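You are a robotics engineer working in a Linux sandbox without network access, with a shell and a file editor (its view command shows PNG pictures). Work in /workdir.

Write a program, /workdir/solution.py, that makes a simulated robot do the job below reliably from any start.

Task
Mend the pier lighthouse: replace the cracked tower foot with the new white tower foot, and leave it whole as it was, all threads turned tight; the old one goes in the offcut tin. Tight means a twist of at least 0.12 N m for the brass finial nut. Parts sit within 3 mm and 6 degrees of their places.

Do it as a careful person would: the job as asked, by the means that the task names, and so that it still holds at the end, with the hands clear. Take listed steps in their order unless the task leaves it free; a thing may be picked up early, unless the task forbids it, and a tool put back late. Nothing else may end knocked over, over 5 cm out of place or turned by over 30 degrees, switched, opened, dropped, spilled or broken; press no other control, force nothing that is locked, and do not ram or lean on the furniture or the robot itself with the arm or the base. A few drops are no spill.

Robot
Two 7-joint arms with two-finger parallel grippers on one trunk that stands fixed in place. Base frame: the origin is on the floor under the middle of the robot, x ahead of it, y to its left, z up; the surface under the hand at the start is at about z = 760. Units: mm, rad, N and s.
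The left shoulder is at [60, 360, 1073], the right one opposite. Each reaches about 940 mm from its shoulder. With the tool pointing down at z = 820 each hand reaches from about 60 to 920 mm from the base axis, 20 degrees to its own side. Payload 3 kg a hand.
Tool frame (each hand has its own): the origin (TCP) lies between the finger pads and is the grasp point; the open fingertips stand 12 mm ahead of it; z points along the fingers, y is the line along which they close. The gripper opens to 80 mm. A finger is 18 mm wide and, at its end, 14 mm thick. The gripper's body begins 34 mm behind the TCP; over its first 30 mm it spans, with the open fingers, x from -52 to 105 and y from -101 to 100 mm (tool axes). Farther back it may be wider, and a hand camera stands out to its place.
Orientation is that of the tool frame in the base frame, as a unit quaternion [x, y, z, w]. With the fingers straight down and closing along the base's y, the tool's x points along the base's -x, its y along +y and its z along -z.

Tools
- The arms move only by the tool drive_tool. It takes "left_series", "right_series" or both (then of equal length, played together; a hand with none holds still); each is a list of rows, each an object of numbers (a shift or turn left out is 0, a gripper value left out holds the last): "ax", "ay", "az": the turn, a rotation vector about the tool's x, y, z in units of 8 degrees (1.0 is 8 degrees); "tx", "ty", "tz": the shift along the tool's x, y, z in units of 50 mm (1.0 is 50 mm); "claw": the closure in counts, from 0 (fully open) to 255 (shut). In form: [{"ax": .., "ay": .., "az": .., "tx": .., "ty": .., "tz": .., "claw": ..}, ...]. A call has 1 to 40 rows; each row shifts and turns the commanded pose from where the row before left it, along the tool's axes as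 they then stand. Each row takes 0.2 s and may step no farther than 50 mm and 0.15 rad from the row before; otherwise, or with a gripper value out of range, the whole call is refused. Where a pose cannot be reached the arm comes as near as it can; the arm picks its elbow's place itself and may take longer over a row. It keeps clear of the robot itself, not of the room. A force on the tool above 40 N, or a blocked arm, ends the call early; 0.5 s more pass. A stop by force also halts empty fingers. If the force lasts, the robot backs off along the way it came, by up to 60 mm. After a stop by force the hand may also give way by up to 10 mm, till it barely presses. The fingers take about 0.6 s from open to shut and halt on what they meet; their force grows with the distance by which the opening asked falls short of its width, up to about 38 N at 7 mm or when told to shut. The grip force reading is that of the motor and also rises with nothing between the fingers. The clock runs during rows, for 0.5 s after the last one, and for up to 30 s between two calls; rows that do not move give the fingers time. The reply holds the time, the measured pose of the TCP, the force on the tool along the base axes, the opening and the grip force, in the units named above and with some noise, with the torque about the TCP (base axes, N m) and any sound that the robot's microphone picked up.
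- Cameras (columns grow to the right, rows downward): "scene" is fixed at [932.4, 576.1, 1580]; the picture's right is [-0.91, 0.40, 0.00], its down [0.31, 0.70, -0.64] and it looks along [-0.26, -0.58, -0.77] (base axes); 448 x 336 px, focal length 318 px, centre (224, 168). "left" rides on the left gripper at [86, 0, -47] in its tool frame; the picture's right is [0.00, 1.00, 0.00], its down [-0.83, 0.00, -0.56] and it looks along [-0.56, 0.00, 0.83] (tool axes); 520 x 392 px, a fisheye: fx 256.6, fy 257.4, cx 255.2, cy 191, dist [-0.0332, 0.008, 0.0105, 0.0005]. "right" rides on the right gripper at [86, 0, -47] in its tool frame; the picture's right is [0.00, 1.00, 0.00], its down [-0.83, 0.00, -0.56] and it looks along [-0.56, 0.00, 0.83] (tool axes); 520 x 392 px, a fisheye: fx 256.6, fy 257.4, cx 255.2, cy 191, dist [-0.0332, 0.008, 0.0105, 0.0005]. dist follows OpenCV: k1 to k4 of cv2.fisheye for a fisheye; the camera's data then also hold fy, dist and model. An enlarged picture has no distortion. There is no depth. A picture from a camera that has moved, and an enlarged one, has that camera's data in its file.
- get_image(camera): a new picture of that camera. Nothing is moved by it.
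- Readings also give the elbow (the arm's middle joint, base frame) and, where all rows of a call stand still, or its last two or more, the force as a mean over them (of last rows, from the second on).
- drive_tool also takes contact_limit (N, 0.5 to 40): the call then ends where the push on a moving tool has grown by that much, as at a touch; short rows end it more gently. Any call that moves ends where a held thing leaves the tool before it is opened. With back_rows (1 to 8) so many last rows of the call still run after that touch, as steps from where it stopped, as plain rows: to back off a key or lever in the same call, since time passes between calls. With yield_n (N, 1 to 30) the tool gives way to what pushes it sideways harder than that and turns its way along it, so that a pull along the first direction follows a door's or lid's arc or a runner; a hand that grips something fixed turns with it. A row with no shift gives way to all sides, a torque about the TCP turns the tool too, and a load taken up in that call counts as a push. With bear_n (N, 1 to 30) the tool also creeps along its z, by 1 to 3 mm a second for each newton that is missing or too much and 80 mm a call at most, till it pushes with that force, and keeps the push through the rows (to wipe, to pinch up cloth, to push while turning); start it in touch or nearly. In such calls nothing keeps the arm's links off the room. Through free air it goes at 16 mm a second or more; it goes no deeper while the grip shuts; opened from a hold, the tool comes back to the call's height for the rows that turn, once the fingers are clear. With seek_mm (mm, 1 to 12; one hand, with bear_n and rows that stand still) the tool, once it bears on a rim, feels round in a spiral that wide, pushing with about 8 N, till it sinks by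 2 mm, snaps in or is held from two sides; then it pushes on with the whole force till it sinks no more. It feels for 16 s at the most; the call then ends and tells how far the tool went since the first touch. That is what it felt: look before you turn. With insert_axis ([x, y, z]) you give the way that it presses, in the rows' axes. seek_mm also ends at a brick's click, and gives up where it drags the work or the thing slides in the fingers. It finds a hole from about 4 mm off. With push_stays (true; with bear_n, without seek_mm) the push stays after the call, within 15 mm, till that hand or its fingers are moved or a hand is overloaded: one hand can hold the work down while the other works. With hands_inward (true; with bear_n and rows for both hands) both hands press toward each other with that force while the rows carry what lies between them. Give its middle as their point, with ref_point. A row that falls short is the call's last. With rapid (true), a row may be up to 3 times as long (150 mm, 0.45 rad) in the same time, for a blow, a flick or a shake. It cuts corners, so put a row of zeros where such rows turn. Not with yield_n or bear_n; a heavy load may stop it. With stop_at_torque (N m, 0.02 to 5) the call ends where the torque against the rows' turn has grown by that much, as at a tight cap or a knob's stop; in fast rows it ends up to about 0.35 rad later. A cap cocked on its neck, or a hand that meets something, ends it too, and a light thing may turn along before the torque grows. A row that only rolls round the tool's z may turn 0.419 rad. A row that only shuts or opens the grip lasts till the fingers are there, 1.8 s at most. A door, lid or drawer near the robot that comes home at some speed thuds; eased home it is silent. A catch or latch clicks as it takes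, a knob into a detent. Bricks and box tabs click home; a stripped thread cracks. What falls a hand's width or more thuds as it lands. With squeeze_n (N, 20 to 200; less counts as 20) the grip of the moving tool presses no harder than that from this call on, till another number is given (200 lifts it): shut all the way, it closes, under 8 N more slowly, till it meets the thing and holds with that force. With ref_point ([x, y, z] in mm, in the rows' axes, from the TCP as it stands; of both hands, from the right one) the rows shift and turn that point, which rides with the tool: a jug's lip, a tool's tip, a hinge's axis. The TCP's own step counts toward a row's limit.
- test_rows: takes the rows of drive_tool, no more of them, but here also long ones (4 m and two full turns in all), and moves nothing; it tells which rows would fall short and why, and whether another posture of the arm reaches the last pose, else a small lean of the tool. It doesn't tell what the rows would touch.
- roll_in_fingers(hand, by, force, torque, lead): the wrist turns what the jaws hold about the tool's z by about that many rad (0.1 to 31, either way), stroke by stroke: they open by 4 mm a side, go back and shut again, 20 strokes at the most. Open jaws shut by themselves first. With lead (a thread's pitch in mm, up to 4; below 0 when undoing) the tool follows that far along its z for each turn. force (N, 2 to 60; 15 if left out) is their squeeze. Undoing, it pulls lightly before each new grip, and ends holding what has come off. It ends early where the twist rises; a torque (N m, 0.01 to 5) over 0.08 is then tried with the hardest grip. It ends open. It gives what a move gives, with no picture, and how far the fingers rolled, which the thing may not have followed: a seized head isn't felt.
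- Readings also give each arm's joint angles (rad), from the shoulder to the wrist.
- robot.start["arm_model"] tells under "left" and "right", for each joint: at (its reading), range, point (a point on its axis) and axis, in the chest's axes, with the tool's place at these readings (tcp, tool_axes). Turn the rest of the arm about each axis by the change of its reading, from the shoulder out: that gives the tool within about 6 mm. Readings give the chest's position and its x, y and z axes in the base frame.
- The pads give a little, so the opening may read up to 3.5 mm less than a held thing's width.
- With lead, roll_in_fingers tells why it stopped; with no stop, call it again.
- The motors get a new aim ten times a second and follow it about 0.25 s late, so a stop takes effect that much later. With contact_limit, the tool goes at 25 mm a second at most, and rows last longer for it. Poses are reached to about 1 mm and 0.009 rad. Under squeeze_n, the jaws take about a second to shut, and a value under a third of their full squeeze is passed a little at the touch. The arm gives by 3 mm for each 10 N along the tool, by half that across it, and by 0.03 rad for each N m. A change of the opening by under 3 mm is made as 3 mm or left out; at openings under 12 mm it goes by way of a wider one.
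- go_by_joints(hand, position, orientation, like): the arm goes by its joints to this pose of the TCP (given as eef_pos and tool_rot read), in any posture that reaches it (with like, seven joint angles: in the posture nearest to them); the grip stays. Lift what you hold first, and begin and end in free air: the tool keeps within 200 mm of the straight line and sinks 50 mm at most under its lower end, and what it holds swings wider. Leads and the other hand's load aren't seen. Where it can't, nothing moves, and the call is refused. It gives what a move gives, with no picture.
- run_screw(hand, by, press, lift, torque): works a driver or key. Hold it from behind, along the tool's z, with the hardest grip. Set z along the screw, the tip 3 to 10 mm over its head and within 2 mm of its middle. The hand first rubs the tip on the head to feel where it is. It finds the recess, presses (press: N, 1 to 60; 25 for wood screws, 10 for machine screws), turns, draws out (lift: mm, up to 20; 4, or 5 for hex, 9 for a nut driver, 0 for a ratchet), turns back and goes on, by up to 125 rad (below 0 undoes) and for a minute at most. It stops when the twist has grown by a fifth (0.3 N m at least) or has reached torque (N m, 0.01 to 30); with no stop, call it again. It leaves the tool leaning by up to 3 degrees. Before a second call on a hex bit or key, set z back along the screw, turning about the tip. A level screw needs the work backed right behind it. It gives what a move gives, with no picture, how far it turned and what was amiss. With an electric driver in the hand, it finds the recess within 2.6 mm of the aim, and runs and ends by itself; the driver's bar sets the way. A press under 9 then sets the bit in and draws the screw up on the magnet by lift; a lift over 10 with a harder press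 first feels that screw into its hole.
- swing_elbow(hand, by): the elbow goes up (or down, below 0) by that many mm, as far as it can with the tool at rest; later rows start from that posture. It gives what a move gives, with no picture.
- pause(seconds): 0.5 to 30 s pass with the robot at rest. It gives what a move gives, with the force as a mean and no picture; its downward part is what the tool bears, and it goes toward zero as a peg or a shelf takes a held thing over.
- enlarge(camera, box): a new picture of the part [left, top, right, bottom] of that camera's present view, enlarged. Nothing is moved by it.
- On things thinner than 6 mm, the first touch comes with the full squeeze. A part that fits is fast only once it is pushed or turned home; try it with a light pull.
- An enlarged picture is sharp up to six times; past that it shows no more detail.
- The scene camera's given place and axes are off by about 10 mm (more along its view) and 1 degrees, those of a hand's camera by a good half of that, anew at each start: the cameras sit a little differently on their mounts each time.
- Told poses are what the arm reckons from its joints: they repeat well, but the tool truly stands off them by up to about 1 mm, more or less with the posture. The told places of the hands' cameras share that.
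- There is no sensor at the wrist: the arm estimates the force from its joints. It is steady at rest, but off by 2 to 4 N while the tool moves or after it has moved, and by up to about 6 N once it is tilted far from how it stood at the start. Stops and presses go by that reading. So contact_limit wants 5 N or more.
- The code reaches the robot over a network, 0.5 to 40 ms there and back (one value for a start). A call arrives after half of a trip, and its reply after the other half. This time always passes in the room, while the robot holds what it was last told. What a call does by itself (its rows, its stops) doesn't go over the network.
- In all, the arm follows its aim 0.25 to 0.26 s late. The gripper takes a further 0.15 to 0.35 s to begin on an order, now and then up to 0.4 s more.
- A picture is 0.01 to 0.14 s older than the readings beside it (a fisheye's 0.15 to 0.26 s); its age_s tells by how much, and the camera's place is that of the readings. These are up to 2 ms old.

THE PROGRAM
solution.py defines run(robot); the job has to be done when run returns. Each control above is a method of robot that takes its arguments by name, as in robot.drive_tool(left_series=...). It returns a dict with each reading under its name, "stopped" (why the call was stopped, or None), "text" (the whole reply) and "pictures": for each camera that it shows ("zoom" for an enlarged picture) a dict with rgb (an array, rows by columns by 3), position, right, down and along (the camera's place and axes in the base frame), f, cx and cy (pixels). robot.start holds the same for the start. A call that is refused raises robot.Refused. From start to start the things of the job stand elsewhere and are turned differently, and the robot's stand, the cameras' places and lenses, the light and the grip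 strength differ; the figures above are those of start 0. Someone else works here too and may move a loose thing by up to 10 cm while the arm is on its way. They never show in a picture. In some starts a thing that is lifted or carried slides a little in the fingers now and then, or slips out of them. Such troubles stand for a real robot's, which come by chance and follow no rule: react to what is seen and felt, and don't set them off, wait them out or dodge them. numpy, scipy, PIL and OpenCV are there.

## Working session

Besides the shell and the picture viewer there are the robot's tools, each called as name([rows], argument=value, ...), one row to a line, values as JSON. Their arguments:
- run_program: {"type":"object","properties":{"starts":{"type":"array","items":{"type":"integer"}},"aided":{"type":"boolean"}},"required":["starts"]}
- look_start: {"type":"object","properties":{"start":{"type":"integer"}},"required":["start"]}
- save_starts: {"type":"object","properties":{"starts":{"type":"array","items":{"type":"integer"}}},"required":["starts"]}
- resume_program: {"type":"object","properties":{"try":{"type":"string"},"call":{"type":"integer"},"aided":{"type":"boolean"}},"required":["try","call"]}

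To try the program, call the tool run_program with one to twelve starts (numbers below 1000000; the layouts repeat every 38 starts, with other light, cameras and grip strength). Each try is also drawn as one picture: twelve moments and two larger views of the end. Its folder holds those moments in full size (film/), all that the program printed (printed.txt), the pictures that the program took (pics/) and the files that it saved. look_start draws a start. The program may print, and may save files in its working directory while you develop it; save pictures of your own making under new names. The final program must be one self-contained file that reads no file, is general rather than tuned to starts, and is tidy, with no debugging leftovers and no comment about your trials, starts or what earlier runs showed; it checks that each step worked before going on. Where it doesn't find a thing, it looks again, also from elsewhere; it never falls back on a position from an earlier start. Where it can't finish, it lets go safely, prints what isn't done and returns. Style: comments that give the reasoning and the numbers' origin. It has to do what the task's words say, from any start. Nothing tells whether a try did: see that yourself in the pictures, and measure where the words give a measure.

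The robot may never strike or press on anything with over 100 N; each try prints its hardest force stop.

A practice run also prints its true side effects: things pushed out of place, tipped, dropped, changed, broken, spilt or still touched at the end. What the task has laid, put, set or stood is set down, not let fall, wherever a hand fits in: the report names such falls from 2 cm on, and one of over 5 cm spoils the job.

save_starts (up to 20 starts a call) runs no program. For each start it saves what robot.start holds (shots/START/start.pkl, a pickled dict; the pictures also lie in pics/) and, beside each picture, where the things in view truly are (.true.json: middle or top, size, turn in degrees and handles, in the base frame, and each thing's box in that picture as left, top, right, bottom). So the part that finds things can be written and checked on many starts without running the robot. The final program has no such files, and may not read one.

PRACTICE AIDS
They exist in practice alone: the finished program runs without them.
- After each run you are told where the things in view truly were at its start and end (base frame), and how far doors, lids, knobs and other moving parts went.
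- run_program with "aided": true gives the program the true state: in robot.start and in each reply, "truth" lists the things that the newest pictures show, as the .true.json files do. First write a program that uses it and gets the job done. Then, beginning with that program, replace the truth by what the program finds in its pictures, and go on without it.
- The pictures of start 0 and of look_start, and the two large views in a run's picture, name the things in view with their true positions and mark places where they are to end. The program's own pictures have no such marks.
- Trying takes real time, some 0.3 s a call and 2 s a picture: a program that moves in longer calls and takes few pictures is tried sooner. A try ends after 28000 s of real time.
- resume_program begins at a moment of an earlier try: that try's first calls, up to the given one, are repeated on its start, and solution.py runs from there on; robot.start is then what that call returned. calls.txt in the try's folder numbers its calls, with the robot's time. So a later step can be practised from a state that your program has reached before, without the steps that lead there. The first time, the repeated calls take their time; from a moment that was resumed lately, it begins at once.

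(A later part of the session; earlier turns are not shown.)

```bash
cd /workdir && cat src/f_job.py
```

```text
# ----------------------------------------------------------------------------- the job

PITCH = 0.8             # of the rod's M5 thread
THREAD = 6 * PITCH      # the nut is held by six turns; pictures give its height to about 1 mm
STROKE = 5.1            # the last joint's range, less a margin
PRESS = 7 * GIVE        # 7 N on the nut keep the loose pier from turning along, and start the thread
NUT_OPEN = 38           # the fingers swing back round the nut with 9 mm to spare
TIGHT = 0.12            # N m, as the task asks


class Job:
    """The steps of the repair. Each starts from what the bench knows, so it can be tried again."""

    def __init__(self, robot):
        self.robot, self.bench = robot, Bench()
        self.arms = [Arm(robot, "right"), Arm(robot, "left")]
        self.eyes = Eyes(self.arms, self.bench)
        self.arm = self.arms[0]     # the one that works on the tower
        self.rod_yaw = 0.0          # and the side from which it does
        self.wound = 0.0            # how far the nut has been turned onto the thread
        self.berth = None           # the pose in which the pier was found
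        self.misses = []            # the poses in which a hand has failed to pick up the next part
        pictures = robot.start["pictures"]
        self.first_views = [View(pictures["scene"])] + [View(pictures[arm.name], arm) for arm in self.arms]

    def steps(self):
        """What there is to do: (in words, the step, the part that it needs)."""
        return ([("find the things", self.survey, None)]
                + [("take off the " + part.name, self.take_off, part) for part in UPPER_PARTS[::-1]]
                + [("put the cracked foot in the tin", self.discard, OLD_FOOT)]
                + [("put on the " + part.name, self.put_on, part) for part in [NEW_FOOT, *UPPER_PARTS]]
                + [("set the pier straight", self.put_back, None), ("take the hands away", self.withdraw, None)])

    def attempt(self, step, part):
        for _ in range(15):
            try:
                if part not in [None, *self.bench.stack, *self.bench.places, *(arm.held for arm in self.arms)]:
                    last_seen = self.eyes.active.pos
                    self.eyes.find_tower()      # a falling part may have pushed the pier
                    self.eyes.find_part(part, last_seen)
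                return step(part) if part else step()
            except Setback as setback:
                print("Trying again: %s." % setback)
        raise Trouble("the step kept going wrong")

    def survey(self):
        self.eyes.survey(self.first_views)
        self.arm, self.berth = self.eyes.arm_for(self.bench.pier, self.eyes.active), self.bench.pier

    # Carrying parts

    def approach(self, arm, part, options, above, aside=0.0):
        """Choose among the options and go to so far above it; returns its TCP and orientation."""
        self.eyes.use(arm)
        for refusals in range(20):
            pos, rot = self.bench.stance(arm, part, options)
            goal = pos + above * UP + aside * towards(yaw_of(rot))
            with suppress(Blocked):
                arm.travel(at(goal, CLEAR), rot, pos)
                # The arm picks its posture itself, so the wrist may have less room than was planned.
                wrist = arm.wrist_balls(arm.joints) + [*(pos - arm.pos), 0]
                if self.bench.crowding(wrist, self.bench.posts(part), pos) < 2 + refusals / 4:
                    arm.move(goal, rot, contact_limit=18)       # down among the things: slowly, ready to stop
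                    return pos, rot
            options = shunning(options, pos, rot, 60)
        raise Trouble("the %s hand has no way to the place of the %s" % (arm.name, part.name))

    def take(self, arm, part):
        """Get a part upright into this hand. What only the other hand reaches comes by way of the table."""
        other = self.arms[1 - self.arms.index(arm)]
        if arm.held:
            return
        if other.held or self.eyes.arm_for(self.bench.places.get(part, self.bench.pier), arm) is other:
            self.take(other, part)
            self.park(other, self.bench.free_spots(self.arms, 80))      # hands come from two sides
        if part in self.bench.stack:
            self.lift_off(part)
        else:
            self.pick(arm, part)

    def pick(self, arm, part):
        bench, pose = self.bench, self.bench.places[part]
        if abs(pose[4]) > 0.4:
            self.stand_up(arm, part)
        # Gripped as it was taken off, it goes back turned as it was.
        liked = self.rod_yaw + bench.headings.get(part, bench.pier[3]) - bench.pier[3]
        # Where the usual lean leaves no room, the hand takes another and brings the part into the open.
        options = [option for lean in (0.0, LEAN / 2, LEAN)
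                   for option in turns(at(pose, TABLE + part.grip), liked, lean, cost=6 * (lean != part.lean))]
        if part is NEW_FOOT:    # at the edge of the arm's reach, the pads can also take it short of its axis
            options += [(cost + 1, pos + 6 * towards(yaw_of(rot)), rot) for cost, pos, rot in options]
        self.grasp(arm, part, options)
        if abs(arm.lean - part.lean) > 0.1:
            self.park(arm)
            raise Setback("the %s had to be brought into the open" % part.name)

    def grasp(self, arm, part, options, look=True):
        """Take a part from the table. Someone may move it while the hand is on its way, hence the last look."""
        for miss in self.misses:
            options = shunning(options, *miss, 10)
        arm.open(70)
        pos, rot = self.approach(arm, part, options, 45)
        self.misses.append((pos, rot))
        expected = self.bench.places.pop(part)
        if look:
            pos = at(pos + (self.eyes.watch_part(arm, part, expected) - expected)[:3], pos[2])
        arm.open(part.width + 14)
        arm.move(pos + 30 * UP, rot)
        if arm.feel_down(pos, rot) > 4:
            raise Setback("something is in the way of the fingers at the %s" % part.name)
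        arm.grip(part, self.bench.headings.get(part, 0.0))
        self.misses.clear()

    def stand_up(self, arm, part):
        """Tip a fallen part by a swing of the hand: from its head onto its side, or from its side so far that
        it rights itself. With the TCP 18 mm high, the hand's back clears the table up to a lean of 54 degrees
        and its camera down to -27. Taken 5 mm beside its middle, the part ends lower, which allows 7 more."""
        pose, options = self.bench.places[part], []
        middle = np.maximum(waist(part, pose), [-np.inf, -np.inf, TABLE + 18])
        for top in YAWS if pose[4] > 2.8 else [pose[3]]:
            for yaw, leans in ((top, (54, 27, 0, -27)), (top + np.pi, (-27, 0, 27, 54))):
                # A swing that is too short at least brings it to a better place.
                options += [(3 * rank, middle + 5 * towards(top), facing(yaw, lean))
                            for rank, lean in enumerate(np.radians(leans))]
        self.grasp(arm, part, options, look=False)      # seen end on, it shows too little of itself
        side = np.sign((arm.pos - middle) @ towards(yaw_of(arm.rot)))
        swing = pose[4] - np.radians(92 if pose[4] > 2 else 12)
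        arm.lean = np.clip(arm.lean - side * swing, *np.radians([-34, 61]))
        self.park(arm, self.bench.free_spots([arm], 80, 650))
        del self.bench.places[part]
        raise Setback("the %s had to be stood up" % part.name)

    def park(self, arm, spots=None):
        """Stand the held part on free table."""
        part, options = arm.held, []
        for cost, spot in spots or self.bench.free_spots([arm]):
            options += turns(at(spot, TABLE + part.grip), yaw_of(arm.rot), arm.lean, cost=cost)
        self.set_down(arm, *self.approach(arm, part, options, 25))

    def set_down(self, arm, pos, rot):
        """Let go only once the table bears the part, then see that it stands."""
        part = arm.held
        if not 1.5 < arm.feel_down(at(pos, TABLE + 8), rot) < part.grip + 12:
            raise Setback("the %s didn't come down on the table" % part.name)
        arm.release(10)
        arm.rise(pos[2] + 45)
        self.bench.headings[part] = arm.twist + yaw_of(rot)
        self.bench.places[part] = self.eyes.watch_part(arm, part, standing(pos))

    # Taking the tower apart

    def lift_off(self, part):
        arm, bench = self.arm, self.bench
        height = TABLE + part.seat + part.grip
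        arm.open(70)
        _, rot = self.approach(arm, part, turns(at(bench.pier, height), self.rod_yaw, part.lean), TABLE + 180 - height)
        self.eyes.watch_tower(arm)
        arm.open(part.width + 16)
        arm.move(at(bench.pier, TABLE + 175), rot)
        if arm.feel_down(at(bench.pier, height), rot, 5) > 4:
            raise Setback("something is in the way of the fingers at the %s" % part.name)
        if part is NUT:
            self.unscrew()
        else:
            self.rod_yaw = yaw_of(rot)
        bench.stack.remove(part)
        arm.grip(part, bench.pier[3])
        arm.move(at(arm.pos, TABLE + TIP + part.grip + 15), step=15.0)

    def take_off(self, part):
        self.take(self.arm, part)
        self.park(self.arm)

    def discard(self, part):
        arm, bench = self.eyes.arm_for(self.bench.tin, self.arm), self.bench
        self.take(arm, part)
        _, rot = self.approach(arm, part, turns(at(bench.tin, TABLE + part.grip), bench.tin[3] + np.pi / 2, part.lean),
                               130, ASIDE)
        pose, score = fit(arm.look_at(cage(bench.tin, 95, 0, 28)), TIN, bench.tin, (6, 6, 0, 0.1, 0))
        if score < SURELY_THERE:
            self.eyes.find_tin()
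            raise Setback("the tin wasn't where it had been")
        bench.tin = pose
        arm.move(at(pose, TABLE + part.grip + 50), rot)
        self.set_down(arm, at(pose, TABLE + part.grip), rot)

    # Building it up again

    def put_on(self, part):
        arm, bench = self.arm, self.bench
        if not (part is NUT and part in bench.stack and self.wound):
            self.take(arm, part)
            self.thread(part)
            self.wound = 0.0
        if part is NUT:
            return self.tighten()
        arm.rise(TABLE + 175)
        height = self.eyes.height_on_rod(self.eyes.watch_tower(arm), part)
        if height is None or height > 3:
            bench.stack.remove(part)
            raise Setback("the %s isn't on its seat" % part.name)

    def thread(self, part):
        """Lead the held part over the rod and down onto its seat; the nut onto the top of the thread."""
        arm, bench = self.arm, self.bench
        liked = bench.pier[3] - arm.twist
        options = turns(at(bench.pier, TABLE + part.seat + part.grip), liked, part.lean, part.repeat)
        self.approach(arm, part, options, TIP + 12 - part.seat, 0 if part is NUT else ASIDE)
        # The bore clears the rod by 0.5 mm. One picture of both the part and the rod's tip
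        # gives their distance to 0.3 mm, since the camera's errors are the same for both.
        view = self.eyes.watch_tower(arm, cage(arm.pos, part.radius + 5, TIP, TIP + 12 + part.height))
        tip = at(search(view, ROD_TIP, bench.pier, (1.5, 1.5, 0, 0, 0), 0.3), TABLE + TIP)
        pose, score = held_pose(view, part)
        if score < THERE or abs(pose[4]) > 0.11:
            self.regrip("the %s has slid in the fingers" % part.name)
        # The rod has room between palm and camera for a few degrees more or less of lean.
        heading = true_heading(view, part, pose, arm.twist + yaw_of(arm.rot))
        rot = facing(yaw_of(arm.rot) + np.clip(wrap(bench.pier[3] - heading, part.repeat), -0.1, 0.1),
                     part.lean and part.lean - np.clip(pose[4], -0.06, 0.04))
        entry, grip = tip - (placed(np.outer((0, part.grip), UP), pose) - arm.pos) @ arm.rot @ rot.T
        for nudge in ((0, 0, 0), (1.2, 0, 0), (-1.2, 0, 0), (0, 1.2, 0), (0, -1.2, 0)):
            for height in (9, 4):       # the second move takes up what the first fell short
                arm.move(entry + nudge + height * UP, rot)
            if arm.feel_down(entry + nudge - 8 * UP, rot) < 6:
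                break
        else:
            self.regrip("the %s didn't go onto the rod" % part.name)
        seat = at(grip + nudge, entry[2] - TIP + part.seat)
        if part is NUT:
            down = (self.eyes.height_on_rod(self.eyes.watch_tower(arm), NUT) or np.inf) < 1.5 * THREAD
        else:       # it may slide a few mm in the fingers on the way
            down = -4 < arm.feel_down(seat - 5 * UP, rot, 5) - 5 < 6
        if not down:
            self.regrip("the %s stuck on the rod" % part.name)
        arm.release()
        bench.stack.append(part)

    def regrip(self, why):
        self.park(self.arm)
        self.eyes.find_tower()
        raise Setback(why)

    # The nut

    def grip_nut(self, roll):
        """Swing the open fingers back to this roll and take the nut anew; returns its height over its seat."""
        arm, bench = self.arm, self.bench
        arm.open(NUT_OPEN)
        if norm(arm.pos - at(bench.pier, TABLE + 152)) > 12:
            arm.travel(at(bench.pier, CLEAR), facing(yaw_of(arm.rot)), at(bench.pier, TABLE + 155))
            arm.move(at(bench.pier, TABLE + 155), contact_limit=18)
        arm.drive(arm.roll(roll - arm.rolled))
        view = self.eyes.watch_tower(arm, turned=0.3 * np.arange(-3, 2))    # a tight nut takes the pier along
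        height = self.eyes.height_on_rod(view, NUT)
        if height is not None:
            arm.move(at(bench.pier, TABLE + NUT.seat + NUT.grip + np.clip(height, 0, 5)), facing(yaw_of(arm.rot)))
            arm.shut()
        if abs(arm.gap - NUT.width) > 3:
            bench.stack.remove(NUT)
            raise Setback("the nut isn't on the rod")
        return height

    def turn_nut(self, angle, press=PRESS):
        arm = self.arm
        arm.drive(arm.roll(0, press) + arm.roll(angle, PITCH * angle / TURN) + arm.roll(0, -press))

    def loosen(self):
        """Break the nut loose by a small turn, pressing harder if the pier turns along."""
        for press in (PRESS, 2 * PRESS, 3 * PRESS):
            self.grip_nut(STROKE / 2)
            heading = self.bench.pier[3]
            self.turn_nut(-0.2, press)
            self.eyes.watch_tower(self.arm)
            if self.bench.pier[3] - heading < 0.1:
                return
        raise Trouble("the nut is seized")

    def unscrew(self):
        """Undo the nut till it has stopped rising, then try by a small lift that the pier stays behind."""
        arm, bench, strokes_at_top = self.arm, self.bench, 0
        self.loosen()
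        for _ in range(12):
            strokes_at_top += self.grip_nut(STROKE / 2) > THREAD - 1
            self.turn_nut(-STROKE)
            if strokes_at_top == 4:
                break
        arm.move(arm.pos + 7 * UP)
        view = arm.look_at(cage(bench.pier, 26, 0, 167))
        if fit(view, tower_shape(bench.stack), bench.pier, (3, 3, 7.5, 0.1, 0))[0][2] > TABLE + 3.5:
            arm.move(arm.pos - 7 * UP)
            arm.release()
            raise Setback("the nut was still on its thread")

    def tighten(self):
        """Run the nut down by whole strokes while it is surely short of its seat, and then by feel.
        It is firm when it resists the twist asked for, or turns the loose pier along, which takes about
        0.15 N m. For a margin it is twice nipped up as hard as the fingers can, and tried again each time."""
        arm, bench, times_firm = self.arm, self.bench, 0
        while (self.wound + STROKE) * PITCH / TURN < THREAD:
            self.grip_nut(-STROKE / 2)
            self.turn_nut(STROKE)
            self.wound += STROKE
        height = self.grip_nut(0)
        for _ in range(40):
            if height > THREAD / 2:
                break
            if times_firm == 3:
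                return
            arm.drive(arm.roll(0, PRESS / 2) + arm.roll(0.35 if times_firm else 0))
            heading, resisted = bench.pier[3], arm.wind(0.6, TIGHT, PITCH)
            height = self.grip_nut(0)
            times_firm = times_firm + 1 if resisted or heading - bench.pier[3] > 0.3 else 0
        arm.release()
        self.wound = 0.0
        raise Setback("the nut didn't run down to the roof")

    # Finishing

    def put_back(self):
        """The pier has crept under the work. Lift it a little by the tight nut and set it as it stood."""
        arm, bench = self.arm, self.bench
        for _ in range(3):
            self.grip_nut(0)
            way, turn = self.berth[:3] - bench.pier[:3], np.clip(self.berth[3] - bench.pier[3], -STROKE / 2, STROKE / 2)
            # Far off, it was moved by someone else, and the way back may not be free.
            if norm(way) > 30 or norm(way) < 1.5 and abs(turn) < 0.05:
                break
            over, rot = arm.pos + 4 * UP, rotation(turn * UP) @ arm.rot
            arm.drive(arm.rows([(over, arm.rot), (over + way, rot), (arm.pos + way, rot)], 2.0, pace=0.05))
            bench.pier = standing(self.berth, 0, bench.pier[3] + turn)
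        arm.open(NUT_OPEN)

    def withdraw(self):
        """See from above that the lighthouse stands whole, and take both hands away."""
        self.eyes.find_tower()
        for arm in self.arms:
            arm.rest()

    def give_up(self):
        """Set down what is held and lift the hands clear, as far as that can be done."""
        for arm in self.arms:
            with suppress(Trouble, self.robot.Refused):
                if arm.held:
                    self.park(arm)
            with suppress(Trouble, self.robot.Refused):
                if arm.held:
                    arm.feel_down(at(arm.pos, TABLE), arm.rot, 5)
                arm.release()
                arm.rise(CLEAR)


def run(robot):
    job = Job(robot)
    steps = job.steps()
    for done, (_, step, part) in enumerate(steps):
        try:
            job.attempt(step, part)
        except (Trouble, robot.Refused) as trouble:
            job.give_up()
            print("Stopped: %s. Not done: %s." % (trouble, ", ".join(words for words, _, _ in steps[done:])))
            return
    print("The lighthouse is mended and the cracked foot is in the tin.")
```

```bash
cd /workdir && cat src/d_plan.py
```

```text
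# --------------------------------------------------------------------------- the bench

def turns(pos, liked, lean, step=YAWS[1], cost=0.0):
    """Options (cost, TCP, orientation) for a hand at pos, turned from the liked yaw in such steps."""
    return [(cost + 0.8 * np.sqrt(abs(wrap(turn))), pos, facing(liked + turn, lean))
            for turn in np.arange(0, TURN - 0.01, step)]


def shunning(options, pos, rot, within):
    """The options again, at a higher cost for those that are like a pose that has failed."""
    return [(cost + 10 * (norm(place - pos) < within and norm(rotation_vector(turned @ rot.T)) < 0.4), place, turned)
            for cost, place, turned in options]


class Bench:
    """What is known to be on the table, and where a hand has room among it."""

    def __init__(self):
        self.pier = self.tin = None             # their poses; the rod stands on the pier's middle
        self.stack = [OLD_FOOT, *UPPER_PARTS]   # on the rod, from below
        self.places = {}                        # the poses of the parts on the table or in the tin
        self.headings = {}                      # how these are turned about their axes
        self.bare_votes = self.all_votes = 0.0
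        self.free = None                        # distance to the nearest thing; < 0 within things

    def note(self, view):
        bare, weight = bare_table(view)
        self.bare_votes, self.all_votes = self.bare_votes + bare * weight, self.all_votes + weight
        bare = (self.bare_votes > 0.6 * self.all_votes + 0.01).astype(np.uint8)
        outside, inside = (cv2.distanceTransform(mask, cv2.DIST_L2, 5) for mask in (bare, 1 - bare))
        self.free = CELL * (outside - inside)

    def posts(self, but):
        """The known things as upright cylinders (x, y, radius, height), the rod and its stack first."""
        stack_height = OLD_FOOT.seat + sum(part.height for part in self.stack)
        posts = [(*self.pier[:2], 12, TIP + 10), (*self.pier[:2], 24, stack_height)]
        posts += [(*(self.pier[:3] + step * towards(self.pier[3]))[:2], 14, 24) for step in (-55, -35, 35, 55)]
        posts += [(x, y, 2, z - TABLE) for x, y, z in placed(TIN_RIM[::3, 0], self.tin)]
        posts += [(*waist(part, pose)[:2], part.radius, max(part.height, 16))
                  for part, pose in self.places.items() if part is not but]
        return np.array(posts)

    def crowding(self, balls, posts, pos):
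        """A cost for coming within 15 mm of known things, and a milder one for the others,
        which are taken to be the taller the wider they are."""
        if norm(pos[:2] - self.pier[:2]) < 10:      # working on the tower itself
            posts = posts[2:]
        beside = np.maximum(norm(balls[:, None, :2] - posts[:, :2]) - posts[:, 2], 0)
        above = np.maximum(balls[:, 2:3] - TABLE - posts[:, 3], 0)
        room = (np.hypot(beside, above) - balls[:, 3:]).min()
        rims = balls[:, :2] + 0.8 * balls[:, 3:] * np.array([[towards(yaw)[:2]] for yaw in YAWS[::4]])
        known = ((norm(rims[..., None, :] - posts[:, :2]) - posts[:, 2]).min(-1) < 45) | (norm(rims - pos[:2]) < 45)
        guessed = np.clip(10 - 2 * on_plan(self.free, rims), 0, 170) * ~known
        return (max(15 - room, 0) / 5) ** 3 + 6 * ramp(TABLE + guessed - balls[:, 2] + balls[:, 3], 0, 80).max()

    def stance(self, arm, part, options):
        """The TCP and orientation, among the options, that leave the hand and the arm's joints most room."""
        posts, best = self.posts(part), (np.inf, None, None)
        options = [(cost + self.crowding(hand_balls(pos, rot, part.width + 14), posts, pos), pos, rot)
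                   for cost, pos, rot in options]
        for cost, pos, rot in sorted(options, key=lambda option: option[0]):
            if cost > best[0] - 0.2:
                break
            joints, room = arm.posture(pos, rot)
            if room > 0:
                room = min(room, arm.posture(at(pos + ASIDE * towards(yaw_of(rot)), CLEAR), rot)[1])
            cost += 6 * ramp(room, 0.6, 0) ** 2 + 3 * self.crowding(arm.wrist_balls(joints), posts, pos)
            if room > 0 and cost < best[0]:
                best = cost, pos, rot
        if best[1] is None:
            raise Trouble("the %s hand can't reach the place of the %s" % (arm.name, part.name))
        return best[1:]

    def free_spots(self, arms, room=50, farthest=750):
        """The best few (cost, place) to stand a part: on bare table, apart, in easy reach and near the pier."""
        spots = PLAN[::10, ::10].reshape(-1, 2)
        cost = 20 * ramp(on_plan(self.free, spots), room, 10) ** 2 + norm(spots - self.pier[:2]) / 250
        # The palm sweeps 100 mm round the part, so wide things, which may be tall, are given more room.
        widest = np.min([on_plan(self.free, spots + 120 * towards(yaw)[:2]) for yaw in YAWS], 0)
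        cost += 2 * ramp(widest, -10, -60)
        keep_off = [(self.pier, 130), (self.tin, 130)]
        for pose, apart in keep_off + [(pose, 120 if part is NEW_FOOT else 70) for part, pose in self.places.items()]:
            cost += 20 * ramp(norm(spots - pose[:2]), apart, apart - 25) ** 2
        for arm in arms:
            out = norm(spots - arm.shoulder[:2])
            cost += 10 * ramp(np.maximum(350 - out, out - farthest), 0, 150) ** 2
        return [(cost[index], spots[index]) for index in np.argsort(cost)[:20]]
```

```bash
cd /workdir && dev/pr.sh 038_start3039 220 | grep -n -v "fit find" | head -90; ls runs 2>/dev/null | tail -3; ls -d */038_start3039* 038_start3039* 2>/dev/null; cat dev/pr.sh
```

```text
2: 28  44.5 calibrated right [ 3.8  -2.15 -8.19 -0.45 -0.54  0.17] [ 801.27 -136.84  760.    -28.48    0.  ]
4: 57  80.0 calibrated left [ 1.9  -0.81 -3.57  0.45  2.22 -4.04] [849.23 311.97 760.   -93.64   0.  ]
6: 68  96.7 found new foot [ 947. -213.  760.    1.    0.] [ 947. -214.  760.  113.    0.]
7: 68  96.7 survey [   0.27    1.16    0.   -180.48    0.  ] [  -0.77    1.97    0.   -177.64    0.  ]
8: 72 104.3 at take_off/take/lift_off/approach:finial nut [ 801. -137.  910.] -60 j4 1.04
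9:152 219.6   fit unscrew [ 801. -136.  760.  -27.    0.] 0.63
10:158 231.8 at take_off/park/approach:finial nut [ 740. -280.  774.] -153 j4 1.59
11:174 255.7 at take_off/take/lift_off/approach:roof [ 801. -136.  896.] -90 j4 1.29
12:185 274.4 at take_off/park/approach:roof [ 700. -340.  776.] -90 j4 1.74
13:197 290.3 at take_off/take/lift_off/approach:lantern [ 801. -136.  880.] -90 j4 1.29
14:208 308.6 at take_off/park/approach:lantern [ 820. -260.  783.] -105 j4 1.34
15:220 325.4 at take_off/take/lift_off/approach:gallery [ 801. -136.  864.] -90 j4 1.29
16:231 345.7 at take_off/park/approach:gallery [ 640. -400.  776.] -45 j4 1.51
17:243 361.7 at take_off/take/lift_off/approach:red tower top [ 801. -136.  842.] -90 j4 1.29
18:260 390.9 at take_off/park/approach:red tower top [ 640. -500.  784.] 60 j4 1.71
19:276 411.3 at discard/take/take/lift_off/approach:cracked foot [ 800. -136.  812.] -90 j4 1.29
20:289 440.5 at discard/take/park/approach:cracked foot [800.  60. 790.] -105 j4 0.94
21:303 467.5 at discard/take/pick/grasp/approach:cracked foot [800.  60. 790.] 90 j4 1.14
22:317 488.9 at discard/approach:cracked foot [849. 312. 790.] -169 j4 1.67
23:319 489.6   fit discard [850. 307. 760. -94.   0.] 0.63
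24:335 523.6 at put_on/take/pick/grasp/approach:new foot [ 942. -216.  790.] -150 j4 0.71
25:Trying again: something is in the way of the fingers at the new foot.
28:369 559.1 found new foot [ 946. -213.  760.   -1.    0.] [ 947. -214.  760.  113.    0.]
29:377 575.9 at put_on/take/pick/grasp/approach:new foot [ 940. -214.  790.] -175 j4 0.78
30:Trying again: something is in the way of the fingers at the new foot.
33:409 608.8 found new foot [ 946. -213.  760.   -1.    0.] [ 947. -214.  760.  113.    0.]
34:417 626.7 at put_on/take/pick/grasp/approach:new foot [ 940. -214.  790.] -175 j4 0.78
35:Trying again: something is in the way of the fingers at the new foot.
38:451 661.4 found new foot [ 946. -214.  760.   -0.    0.] [ 947. -214.  760.  113.    0.]
39:459 679.8 at put_on/take/pick/grasp/approach:new foot [ 940. -214.  790.] -175 j4 0.79
40:Trying again: something is in the way of the fingers at the new foot.
43:491 711.6 found new foot [ 947. -214.  760.   -1.    0.] [ 947. -214.  760.  113.    0.]
44:499 729.1 at put_on/take/pick/grasp/approach:new foot [ 941. -214.  790.] -175 j4 0.78
45:Trying again: something is in the way of the fingers at the new foot.
48:535 764.8 found new foot [ 946. -214.  760.   -0.    0.] [ 947. -214.  760.  113.    0.]
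49:543 782.0 at put_on/take/pick/grasp/approach:new foot [ 940. -214.  790.] -175 j4 0.77
50:Trying again: something is in the way of the fingers at the new foot.
53:577 816.5 found new foot [ 946. -214.  760.    1.    0.] [ 947. -214.  760.  113.    0.]
54:585 834.0 at put_on/take/pick/grasp/approach:new foot [ 941. -214.  790.] -175 j4 0.79
55:Trying again: something is in the way of the fingers at the new foot.
58:617 867.0 found new foot [ 946. -213.  760.    1.    0.] [ 947. -214.  760.  113.    0.]
59:631 898.5 at put_on/take/pick/grasp/approach:new foot [ 940. -214.  790.] -175 j4 0.78
60:Trying again: something is in the way of the fingers at the new foot.
63:667 937.7 found new foot [ 947. -213.  760.    2.    0.] [ 947. -214.  760.  113.    0.]
64:681 967.4 at put_on/take/pick/grasp/approach:new foot [ 941. -214.  790.] -175 j4 0.77
65:Trying again: something is in the way of the fingers at the new foot.
68:715 1001.7 found new foot [ 946. -213.  760.   -2.    0.] [ 947. -214.  760.  113.    0.]
69:723 1019.9 at put_on/take/pick/grasp/approach:new foot [ 940. -214.  790.] -175 j4 0.78
70:Trying again: something is in the way of the fingers at the new foot.
73:757 1054.1 found new foot [ 946. -213.  760.   -1.    0.] [ 947. -214.  760.  113.    0.]
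74:765 1072.2 at put_on/take/pick/grasp/approach:new foot [ 940. -214.  790.] -175 j4 0.77
75:Trying again: something is in the way of the fingers at the new foot.
78:799 1106.5 found new foot [ 946. -213.  760.   -0.    0.] [ 947. -214.  760.  113.    0.]
79:807 1125.7 at put_on/take/pick/grasp/approach:new foot [ 940. -214.  790.] -175 j4 0.78
80:Trying again: something is in the way of the fingers at the new foot.
83:841 1161.5 found new foot [ 946. -213.  760.    0.    0.] [ 947. -214.  760.  113.    0.]
84:849 1180.3 at put_on/take/pick/grasp/approach:new foot [ 940. -214.  790.] -175 j4 0.79
85:Trying again: something is in the way of the fingers at the new foot.
88:883 1216.1 found new foot [ 946. -213.  760.   -1.    0.] [ 947. -214.  760.  113.    0.]
89:891 1234.4 at put_on/take/pick/grasp/approach:new foot [ 940. -214.  790.] -175 j4 0.78
90:Trying again: something is in the way of the fingers at the new foot.
93:927 1271.3 found new foot [ 946. -213.  760.    1.    0.] [ 947. -214.  760.  113.    0.]
94:941 1301.0 at put_on/take/pick/grasp/approach:new foot [ 940. -214.  790.] -175 j4 0.77
95:Trying again: something is in the way of the fingers at the new foot.
96:Stopped: the step kept going wrong. Not done: put on the new foot, put on the red tower top, put on the gallery, put on the lantern, put on the roof, put on the finial nut, set the pier straight, take the hands away.
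97:955 1316.8 cpu 213.450432953
038_start3077
038_start3078
038_start3095
runs/038_start3039
#!/bin/bash
cat /workdir/runs/$1/printed.txt /workdir/runs/$1/out.txt 2>/dev/null | grep -v '^$' | cut -c1-${2:-200}
```

```bash
cd /workdir && cat src/c_arm.py
```

```text
# ---------------------------------------------------------------------------- the arms

def hand_balls(pos, rot, opening):
    """Balls (x, y, z, radius) that cover the fingers, the palm, the box on its back,
    the camera and the hand's neck; sizes as given and as the other hand's camera sees them."""
    balls = [(0, side * (opening / 2 + out), z, 10) for side in (-1, 1) for out, z in ((5, 4), (12, -20))]
    balls += [(x, y, z, 12) for x in (-12, 12) for y in range(-90, 91, 18) for z in (-45, -85)]
    balls += [(-44, y, z, 10) for y in (-8, 8) for z in (-53, -76)]
    balls += [(95, 0, -66, 24), (0, 0, -135, 65), (0, 0, -190, 50), (0, 0, -240, 50)]
    balls = np.array(balls, float)
    return np.c_[pos + balls[:, :3] @ rot.T, balls[:, 3]]


class Arm:
    """One arm with its gripper and its camera."""

    def __init__(self, robot, name):
        self.robot, self.name = robot, name
        self.mount = np.zeros(6)    # how the camera truly sits, see View
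        self.held = None            # the part in the fingers
        self.twist = 0.0            # its heading less the hand's
        self.lean = 0.0             # the hand's lean at which it is upright
        self.read(robot.start)
        model, chest = robot.start["arm_model"][name], np.array(robot.start["chest position"])
        self.home = np.array(model["at"])
        self.low, self.high = np.array(model["range"]).T
        self.pivots, self.axes = np.array(model["point"]) + chest, np.array(model["axis"])
        self.home_pos, self.home_rot = np.array(model["tcp"]) + chest, np.array(model["tool_axes"]).T
        self.shoulder = self.pivots[1]
        self.easy_yaw = yaw_of(self.rot) + self.rolled - np.arctan2(*(self.pos - self.shoulder)[1::-1])

    def read(self, reply):
        self.pos = np.array(reply[self.name + "_eef_pos"])
        self.rot = Rotation.from_quat(reply[self.name + "_tool_rot"]).as_matrix()
        self.joints = np.array(reply[self.name + "_joint angles"])
        self.gap = reply[self.name + "_finger_gap"]

    def chain(self, joints):
        """The tool's pose and each joint's point and axis at these joint angles."""
        rot, shift, pivots, axes = np.eye(3), np.zeros(3), [], []
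        for pivot, axis, angle in zip(self.pivots, self.axes, joints - self.home):
            pivots.append(rot @ pivot + shift)
            axes.append(rot @ axis)
            step = rotation(axis * angle)
            shift, rot = shift + rot @ (pivot - step @ pivot), rot @ step
        return rot @ self.home_pos + shift, rot @ self.home_rot, np.array(pivots), np.array(axes)

    def posture(self, pos, rot):
        """Joint angles for a pose, elbow up, and their room to the limits (< 0: out of reach)."""
        middle, half = (self.low + self.high) / 2, (self.high - self.low) / 2
        best = self.joints, -1.0
        for roll in (-1.7, 1.7):
            joints = np.r_[self.home[:6], middle[6] + roll]
            for count in range(50):
                here, turned, pivots, axes = self.chain(joints)
                miss = np.r_[(pos - here) / 300, cv2.Rodrigues(rot @ turned.T)[0].ravel()]
                slope = np.vstack([np.cross(axes, here - pivots).T / 300, axes.T])
                inverse = slope.T @ np.linalg.inv(slope @ slope.T + 1e-3 * np.eye(6))
                wish = np.zeros(7)
                if count < 40:      # the last rounds only close the miss
                    wish = -0.5 * ((joints - middle) / half) ** 5
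                    wish[:3] += np.cross(axes[:3], pivots[3] - pivots[:3])[:, 2] / 1000
                step = inverse @ (miss - slope @ wish) + wish
                joints = np.clip(joints + step / max(1, 2 * np.abs(step).max()), self.low, self.high)
            # The elbow (joint 4) is straight at 0.47, well before its own limit.
            room = min((half - np.abs(joints - middle)).min(), abs(joints[3] - 0.47) + 0.05)
            if norm(miss) < 0.004 and room > best[1]:
                best = joints, room
        return best

    def nearest(self, pos):
        """The place nearest to this one where the upright hand has room to turn; it reaches to about 790 mm."""
        out = pos[:2] - self.shoulder[:2]
        return at(self.shoulder[:2] + out * np.clip(norm(out), 380, 755) / norm(out), pos[2])

    def wrist_balls(self, joints):
        """Balls (x, y, z, radius) that cover the wrist and the forearm, which bulges to one side."""
        _, _, pivots, axes = self.chain(joints)
        wrist, side = pivots[5], -axes[5]
        back = axes[4] * np.sign(axes[4] @ (pivots[3] - wrist))
        return np.array([[*(wrist + aside * side + behind * back), 52]
                         for aside, behind in ((-20, 0), (10, 0), (45, 0), (80, 0), (70, 60), (55, 120), (0, 200))])

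    def rows(self, poses, step=45.0, long_way=False, pace=0.14):
        """Rows from the present pose through the given ones, in straight lines."""
        rows, pos, rot = [], self.pos, self.rot
        for goal, goal_rot in poses:
            yaw = wrap(yaw_of(goal_rot) - yaw_of(rot))
            if long_way and abs(yaw) > 0.2:
                yaw -= TURN * np.sign(yaw)
            swing = rotation_vector(rotation(-yaw * UP) @ goal_rot @ rot.T)
            count = int(max(norm(goal - pos) / step, np.hypot(yaw, norm(swing)) / pace)) + 1
            stride, first = (goal - pos) / count, rot
            for share in np.arange(1, count + 1) / count:
                turned = rotation(share * yaw * UP) @ rotation(share * swing) @ first
                values = np.r_[rot.T @ stride / 50, np.degrees(rotation_vector(rot.T @ turned)) / 8]
                rows.append(dict(zip(("tx", "ty", "tz", "ax", "ay", "az"), values.tolist())))
                rot = turned
            pos = goal
        return rows

    def drive(self, rows, **options):
        """Play rows; False if they were cut short by a touch or by the arm's reach."""
        for first in range(0, len(rows), 40):
            reply = self.robot.drive_tool(**{self.name + "_series": rows[first:first + 40]}, **options)
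            self.read(reply)
            if self.held and (self.gap < self.held.width / 2 or "left the tool" in reply["text"]):
                part, self.held = self.held, None
                raise Setback("the %s slipped out of the fingers" % part.name)
            if reply["stopped"] or "out of reach" in reply["text"]:
                return False
        return True

    def move(self, pos, rot=None, step=45.0, long_way=False, **options):
        if not self.drive(self.rows([(pos, self.rot if rot is None else rot)], step, long_way), **options):
            raise Blocked("the %s arm was stopped on its way" % self.name)

    def rise(self, height):
        """Go straight up. If a joint runs out on the way, the hand turns and draws in a little to ease it."""
        if self.pos[2] < height - 2 and not self.drive(self.rows([(at(self.pos, height), self.rot)], 20.0)):
            eased = self.chain(np.clip(self.joints, self.low + 0.3, self.high - 0.3))[1]
            self.move(at(0.97 * self.pos + 0.03 * self.shoulder, height), eased, step=20.0)

    def swing(self, pos, rot, then=()):
        """Go to a pose, turning whichever way round lets the arm also reach the places to come."""
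        for long_way in (False, True):
            rows = self.rows([(place, rot) for place in (pos, *then)], 120.0, long_way, pace=0.3)
            if "every row is in reach" in self.robot.test_rows(**{self.name + "_series": rows})["text"]:
                self.move(pos, rot, long_way=long_way)
                return True
        return False

    def unwind(self, pos, rot, like):
        """Change the posture by a joint move. It may sag by 50 mm, so it is made that much higher."""
        self.swing(at(self.pos, max(self.pos[2], CLEAR + 50)), self.rot)
        try:
            self.read(self.robot.go_by_joints(
                hand=self.name, position=at(pos, max(pos[2], CLEAR + 50)).tolist(),
                orientation=Rotation.from_matrix(rot).as_quat().tolist(), like=like.tolist()))
        except self.robot.Refused:
            return False
        return True

    def travel(self, pos, rot, work=None):
        """Go to a pose over the top of things, in a posture that also gets down to the work and up again."""
        self.rise(CLEAR)
        work = pos if work is None else work
        # Upright, at half the reach and with the last joint mid-range, the hand can turn every way.
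        bearing = np.arctan2(*(pos + self.pos - 2 * self.shoulder)[1::-1])
        hub = at(self.shoulder + 520 * towards(bearing), CLEAR + 50), facing(bearing + self.easy_yaw)
        detours = (lambda: True,
                   lambda: self.swing(*hub) or self.unwind(*hub, self.posture(*hub)[0]),
                   lambda: self.unwind(pos, rot, self.posture(work, rot)[0]),
                   lambda: self.unwind(hub[0], rot, self.posture(work, rot)[0]))
        if not any(detour() and self.swing(pos, rot, (work, at(work, pos[2]))) for detour in detours):
            raise Blocked("the %s arm has no way to its place" % self.name)

    def feel_down(self, pos, rot, step=2.0):
        """Sink to pos or onto what is in the way; returns by how much it stays above pos."""
        touch = np.inf
        # Joint friction shifts the force reading by up to 8 N, so a touch is more, and is felt twice.
        while not self.drive(self.rows([(pos, rot)], step), contact_limit=9) and touch - self.pos[2] > 1:
            touch = self.pos[2]
            self.move(self.pos + 2 * UP, rot)
        return self.pos[2] - pos[2]

    def open(self, width):
        self.drive([{"claw": int(255 * (1 - min(width, 80) / 80))}])

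    def shut(self):
        self.drive([{"claw": 255}])

    def grip(self, part, heading):
        """Shut the fingers on a part, and check by their opening that they have it."""
        self.shut()
        if abs(self.gap - part.width) > 3:
            self.open(part.width + 16)
            raise Setback("the fingers missed the %s" % part.name)
        self.held, self.twist, self.lean = part, heading - yaw_of(self.rot), np.arcsin(self.rot[2, 0])

    def release(self, margin=16):
        self.held = None
        self.open(self.gap + margin)

    def roll(self, angle, advance=0.0):
        """Rows that roll about the fingers' axis (clockwise from above) and advance along it."""
        count = int(abs(angle) / 0.41) + 1
        return [{"az": float(np.degrees(angle) / 8 / count), "tz": float(advance / 50 / count)}] * count

    def wind(self, angle, torque, pitch):
        """Screw on what is between the fingers, and let go; True if it resisted with this torque."""
        reply = self.robot.roll_in_fingers(hand=self.name, by=angle, force=60, torque=torque, lead=pitch)
        self.read(reply)
        return "rose to the torque" in (reply["stopped"] or "")

    @property
    def rolled(self):
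        """How far the last joint stands clockwise from the middle of its range."""
        return (self.joints[6] - (self.low[6] + self.high[6]) / 2) * np.sign(self.axes[6] @ self.home_rot[:, 2])

    def rest(self):
        """Up and out to its own side, where the other arm has room."""
        place = at(self.shoulder * [1, 1.2, 1] + [340, 0, 0], TABLE + 340)
        if norm(self.pos - place) > 20:
            self.travel(place, facing(0))

    def look(self):
        """A wide picture. It lags by a quarter second, so the arm first stands still."""
        self.drive(STILL)
        return View(self.robot.get_image(camera=self.name)["pictures"][self.name], self)

    def look_at(self, points):
        """An enlarged picture that takes in these points."""
        self.drive(STILL)
        lens = dict(self.robot.start["pictures"][self.name], position=self.pos + self.rot @ CAMERA)
        turned = self.rot @ Rotation.from_quat(self.robot.start[self.name + "_tool_rot"]).as_matrix().T
        for axis in ("right", "down", "along"):
            lens[axis] = turned @ lens[axis]
        pixels, size = View(lens, self).project(np.array(points)), np.array(lens["rgb"].shape[1::-1])
        half = np.clip(np.ptp(pixels, axis=0).max() / 2, 44, size[1] / 2 - 1)     # sharp up to six times
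        middle = np.clip((pixels.min(0) + pixels.max(0)) / 2, half, size - half)
        box = [int(side) for side in np.r_[middle - half, middle + half]]
        return View(self.robot.enlarge(camera=self.name, box=box)["pictures"]["zoom"], self)
```

```bash
cd /workdir && ls runs/038_start3039 runs/038_start3039/film | head -40; sed -n '333,352p' runs/038_start3039/calls.txt | cut -c1-330; sed -n '376,392p' runs/038_start3039/calls.txt | cut -c1-330
```

```text
runs/038_start3039:
calls.txt
film
film.png
fits.pkl
log.pkl
out.txt
pics
printed.txt
solution.py

runs/038_start3039/film:
00_0s.png
01_52s.png
02_100s.png
03_142s.png
04_206s.png
05_325s.png
06_450s.png
07_685s.png
08_803s.png
09_941s.png
10_1158s.png
11_1317s.png
333 511.8 s test_rows
334 517.7 s drive_tool
335 523.6 s drive_tool
336 524.4 s drive_tool
337 524.4 s enlarge
338 525.6 s drive_tool
339 526.5 s drive_tool
340 528.2 s drive_tool
341 529.0 s drive_tool
342 530.5 s drive_tool
343 531.2 s drive_tool
344 532.6 s drive_tool
345 533.3 s drive_tool
346 534.6 s drive_tool
347 535.4 s drive_tool
348 536.5 s drive_tool
349 537.6 s drive_tool
350 540.0 s drive_tool
351 540.0 s test_rows
352 540.0 s test_rows
376 570.0 s drive_tool
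377 575.9 s drive_tool
378 576.6 s drive_tool
379 576.6 s enlarge
380 577.9 s drive_tool
381 578.8 s drive_tool
382 580.9 s drive_tool
383 581.6 s drive_tool
384 583.1 s drive_tool
385 583.9 s drive_tool
386 585.2 s drive_tool
387 586.0 s drive_tool
388 587.1 s drive_tool
389 588.0 s drive_tool
390 590.4 s drive_tool
391 590.4 s test_rows
392 590.4 s test_rows
```

```bash
cd /workdir && cat dev/spy.py | head -120; cat dev/plansim.py
```

```text
import pickle, time, traceback, sys, functools
np.set_printoptions(precision=2, suppress=True, linewidth=200)
NAMES = {OLD_FOOT: 'cracked tower foot', NEW_FOOT: 'white tower foot', TOWER_TOP: 'red tower top', GALLERY: 'black gallery', LANTERN: 'yellow lantern', ROOF: 'green roof', NUT: 'brass finial nut'}
HOOK = []
class Spy:
    def __init__(s, robot):
        s.r = robot; s.start = robot.start; s.Refused = robot.Refused; s.log = []; s.truth = {}; s.last = robot.start; s.note('start', {}, robot.start)
    def note(s, name, k, rep):
        if 'left_eef_pos' in rep: s.last = rep
        f = sys._getframe(); tag = []; part = ''
        while f:
            if isinstance(f.f_locals.get('self'), (Job, Eyes)):
                tag.append(f.f_code.co_name); part = getattr(f.f_locals.get('part'), 'name', part)
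            f = f.f_back
        s.tag = '/'.join(tag[::-1][1:]) + ':' + part
        for t in rep.get('truth') or []:
            n = t['name'] + ('' if 'centre' in t else '_top'); o = s.truth.get(n)
            if o and n in [*NAMES.values(), 'model pier', 'offcut tin']:
                c = np.array(t['centre'])
                if 'put_back' not in s.tag and norm(c - o['centre']) > 6 and min(norm(c - s.last[h + '_eef_pos']) for h in ('left', 'right')) > 25: print('  ** JUMP', len(s.log), s.tag, n, o['centre'], c, t.get('tilt'))
            s.truth[n] = t
        s.log.append((s.tag, {a: b for a, b in rep.items() if a != 'truth'}, {a: b for a, b in s.last.items() if a not in ('pictures', 'text', 'truth', 'arm_model')}, dict(s.truth), name, {a: (len(b) if 'series' in a else b) for a, b in k.items()}))
        if rep.get('heard') or name == 'go_by_joints' or (rep.get('stopped') and k.get('contact_limit') != 9 and name != 'roll_in_fingers'): print('  !', len(s.log) - 1, s.tag, name, rep.get('heard'), str(rep.get('stopped'))[:100])
        return rep
    def __getattr__(s, name):
        def f(**k):
            for h in HOOK: h(s, name, k)
            try: return s.note(name, k, getattr(s.r, name)(**k))
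            except s.Refused as e: print('  ! refused', name, e, k.get('position')); raise
        return f
def say(*a): print('%3d %5.1f' % (len(SPY.log) - 1, SPY.last['time']), *a)
def tru(n):
    t = SPY.truth.get(NAMES.get(n, n)); return np.array([*t['centre'][:2], t['foot_top_z'][0], t['yaw'], t['tilt']]) if t else np.zeros(5)
def deg(p): return p * [1, 1, 1, 57.3, 57.3]
def after(cls, name, show):
    old = getattr(cls, name)
    def new(*a, **k):
        r = old(*a, **k); show(r, *a, **k); return r
    setattr(cls, name, new)
FITS = []
_fit, _held = fit, held_pose
def fit(*a, **k):
    r = _fit(*a, **k); FITS.append((len(SPY.log) - 1, sys._getframe(1).f_code.co_name, SPY.tag, *r))
    if FITS[-1][1] in ('find_part', 'find_oblong', 'discard', 'unscrew') or (FITS[-1][1] != 'held_pose' and r[1] < 0.4): say('  fit', FITS[-1][1], deg(r[0]).round(), '%.2f' % r[1])
    return r
def held_pose(view, part):
    p, sc = r = _held(view, part); say('held', part.name, (placed(part.grip * UP, p)[0] - view.pos) @ facing(p[3]), 'tilt %.1f (%d) score %.2f' % (p[4] * 57.3, tru(part)[4], sc)); return r
after(Eyes, 'calibrate_on', lambda r, s, v, *a: say('calibrated', v.arm.name, v.arm.mount, deg(r)))
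after(Eyes, 'survey', lambda r, s, *a: say('survey', deg(s.bench.pier) - tru('model pier'), deg(s.bench.tin) - tru('offcut tin')))
after(Eyes, 'find_part', lambda r, s, p, n: say('found', p.name, deg(s.bench.places[p]).round() if p in s.bench.places else 'on rod', tru(p)))
after(Job, 'approach', lambda r, s, arm, p, *a: say('at', SPY.tag, r[0].round(), round(yaw_of(r[1]) * 57.3), 'j4 %.2f' % arm.joints[3]))

after(Job, 'put_on', lambda r, s, p: say('ON', p.name, (tru(p) - tru('model pier') - [0, 0, p.seat, 0, 0]), 'mod %.0f' % wrap((tru(p) - tru('model pier'))[3], np.degrees(p.repeat)), 'pier', deg(s.bench.pier).round()))
_run = run
def run(robot):
    global SPY
    out = sys.stdout; sys.stdout = open('out.txt', 'w', buffering=1); SPY = Spy(robot); t = time.process_time()
    try: _run(SPY)
    except Exception: print(traceback.format_exc()[-1200:])
    finally: say('cpu', time.process_time() - t); pickle.dump(SPY.log, open('log.pkl', 'wb')); pickle.dump(FITS, open('fits.pkl', 'wb')); sys.stdout = out
import sys; sys.path.insert(0,'/workdir/dev')
from off import *
import multiprocessing as mp
O=types.ModuleType('O'); O.__dict__.update(S.__dict__); exec(open('/workdir/dev/src_before_rim/d_plan.py').read(),O.__dict__)
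class Rb: pass
def boxes(T):
    out=[]
    for n,t in T.items():
        if 'centre' in t and 'size' in t and 'foot_top_z' in t and n not in [*NAMES.values(),'model pier','offcut tin'] and t['foot_top_z'][1]>762 and t['foot_top_z'][0]>750:
            out.append((n,np.array([*t['centre'][:2],760]),np.array([t['size'][0]/2,t['size'][1]/2,85 if 'carrier' in n else t['foot_top_z'][1]-760]),rotation(np.radians(t.get('yaw',0))*UP)))
    return out
def one(r):
    L=pickle.load(open('/workdir/runs/%s/log.pkl'%r,'rb')); rb=Rb(); rb.start=L[0][1]; job=Job(rb); B=boxes(L[-1][3])
    k=[i for i,l in enumerate(L) if l[0].startswith('take_off')][0]; T=L[k][3]; V=job.first_views+[v for v in loadr(r,'look_over') if v.i<k]; res=[]
    for cls in (O.Bench,Bench):
        b=cls(); [b.note(v) for v in V]; b.pier,b.tin=tpose(T,'model pier'),tpose(T,'offcut tin'); b.places[NEW_FOOT]=tpose(T,NAMES[NEW_FOOT]); arm=job.arms[0]; rec=[]; t0=time.process_time()
        def st(part,opts):
            pos,rot=b.stance(arm,part,opts); j,room=arm.posture(pos,rot); balls=np.vstack([hand_balls(pos,rot,part.width+14),arm.wrist_balls(j)])
            d=min(((norm(np.maximum(abs((balls[:,:3]-c)@R)-h,0))-balls[:,3]).min(),n) for n,c,h,R in B)
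            P=b.posts(part)[2*(norm(pos[:2]-b.pier[:2])<10):]; kn=(np.hypot(np.maximum(norm(balls[:,None,:2]-P[:,:2])-P[:,2],0),np.maximum(balls[:,2:3]-TABLE-P[:,3],0))-balls[:,3:]).min()
            rec.append((d[0],kn,room,d[1][:14]+'/'+part.name[:5])); return pos,rot
        yaw=0
        for part in UPPER_PARTS[::-1]:
            _,rot=st(part,turns(at(b.pier,TABLE+part.seat+part.grip),yaw,part.lean)); yaw=yaw_of(rot) if part is not NUT else yaw
            pos,_=st(part,[o for c,s in b.free_spots([arm]) for o in turns(at(s,TABLE+part.grip),yaw_of(rot),part.lean,cost=c)]); b.places[part]=standing(pos)
        if norm(b.tin[:2]-arm.shoulder[:2])<REACH: st(OLD_FOOT,turns(at(b.tin,TABLE+30),b.tin[3]+np.pi/2,LEAN))
        else: st(OLD_FOOT,[o for c,s in b.free_spots(job.arms,80) for o in turns(at(s,TABLE+30),yaw,LEAN,cost=c)])
        for part in [NEW_FOOT,*UPPER_PARTS]:
            st(part,[o for lean in (0.0,LEAN/2,LEAN) for o in turns(at(b.places[part],TABLE+part.grip),yaw,lean,cost=6*(lean!=part.lean))]); del b.places[part]
        res.append('unk %3d %3d known %3d room %.2f %-20s %2ds'%(*sorted(x[0] for x in rec)[0:3:2],min(x[1] for x in rec),min(x[2] for x in rec),min(rec)[3],time.process_time()-t0))
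    return '%2d %s | %s'%(int(r.split('start')[1])%38,*res)
runs={}
for f in sorted(glob.glob('/workdir/runs/02[3-9]_*/log.pkl')+glob.glob('/workdir/runs/03[0-7]_*/log.pkl')):
    r=f.split('/')[3]; s=int(r.split('start')[1]); runs[(s%38, s if s%38 in (0,17,37) else 0)]=r
sel=[r for k,r in sorted(runs.items()) if len(sys.argv)<2 or k[0] in (0,17,37)]
def safe(r):
    try: return one(r)
    except Exception as e: return r+' '+repr(e)[:80]
with mp.Pool(2) as p:
    for l in p.imap(safe,sel): print(l,flush=True)
```

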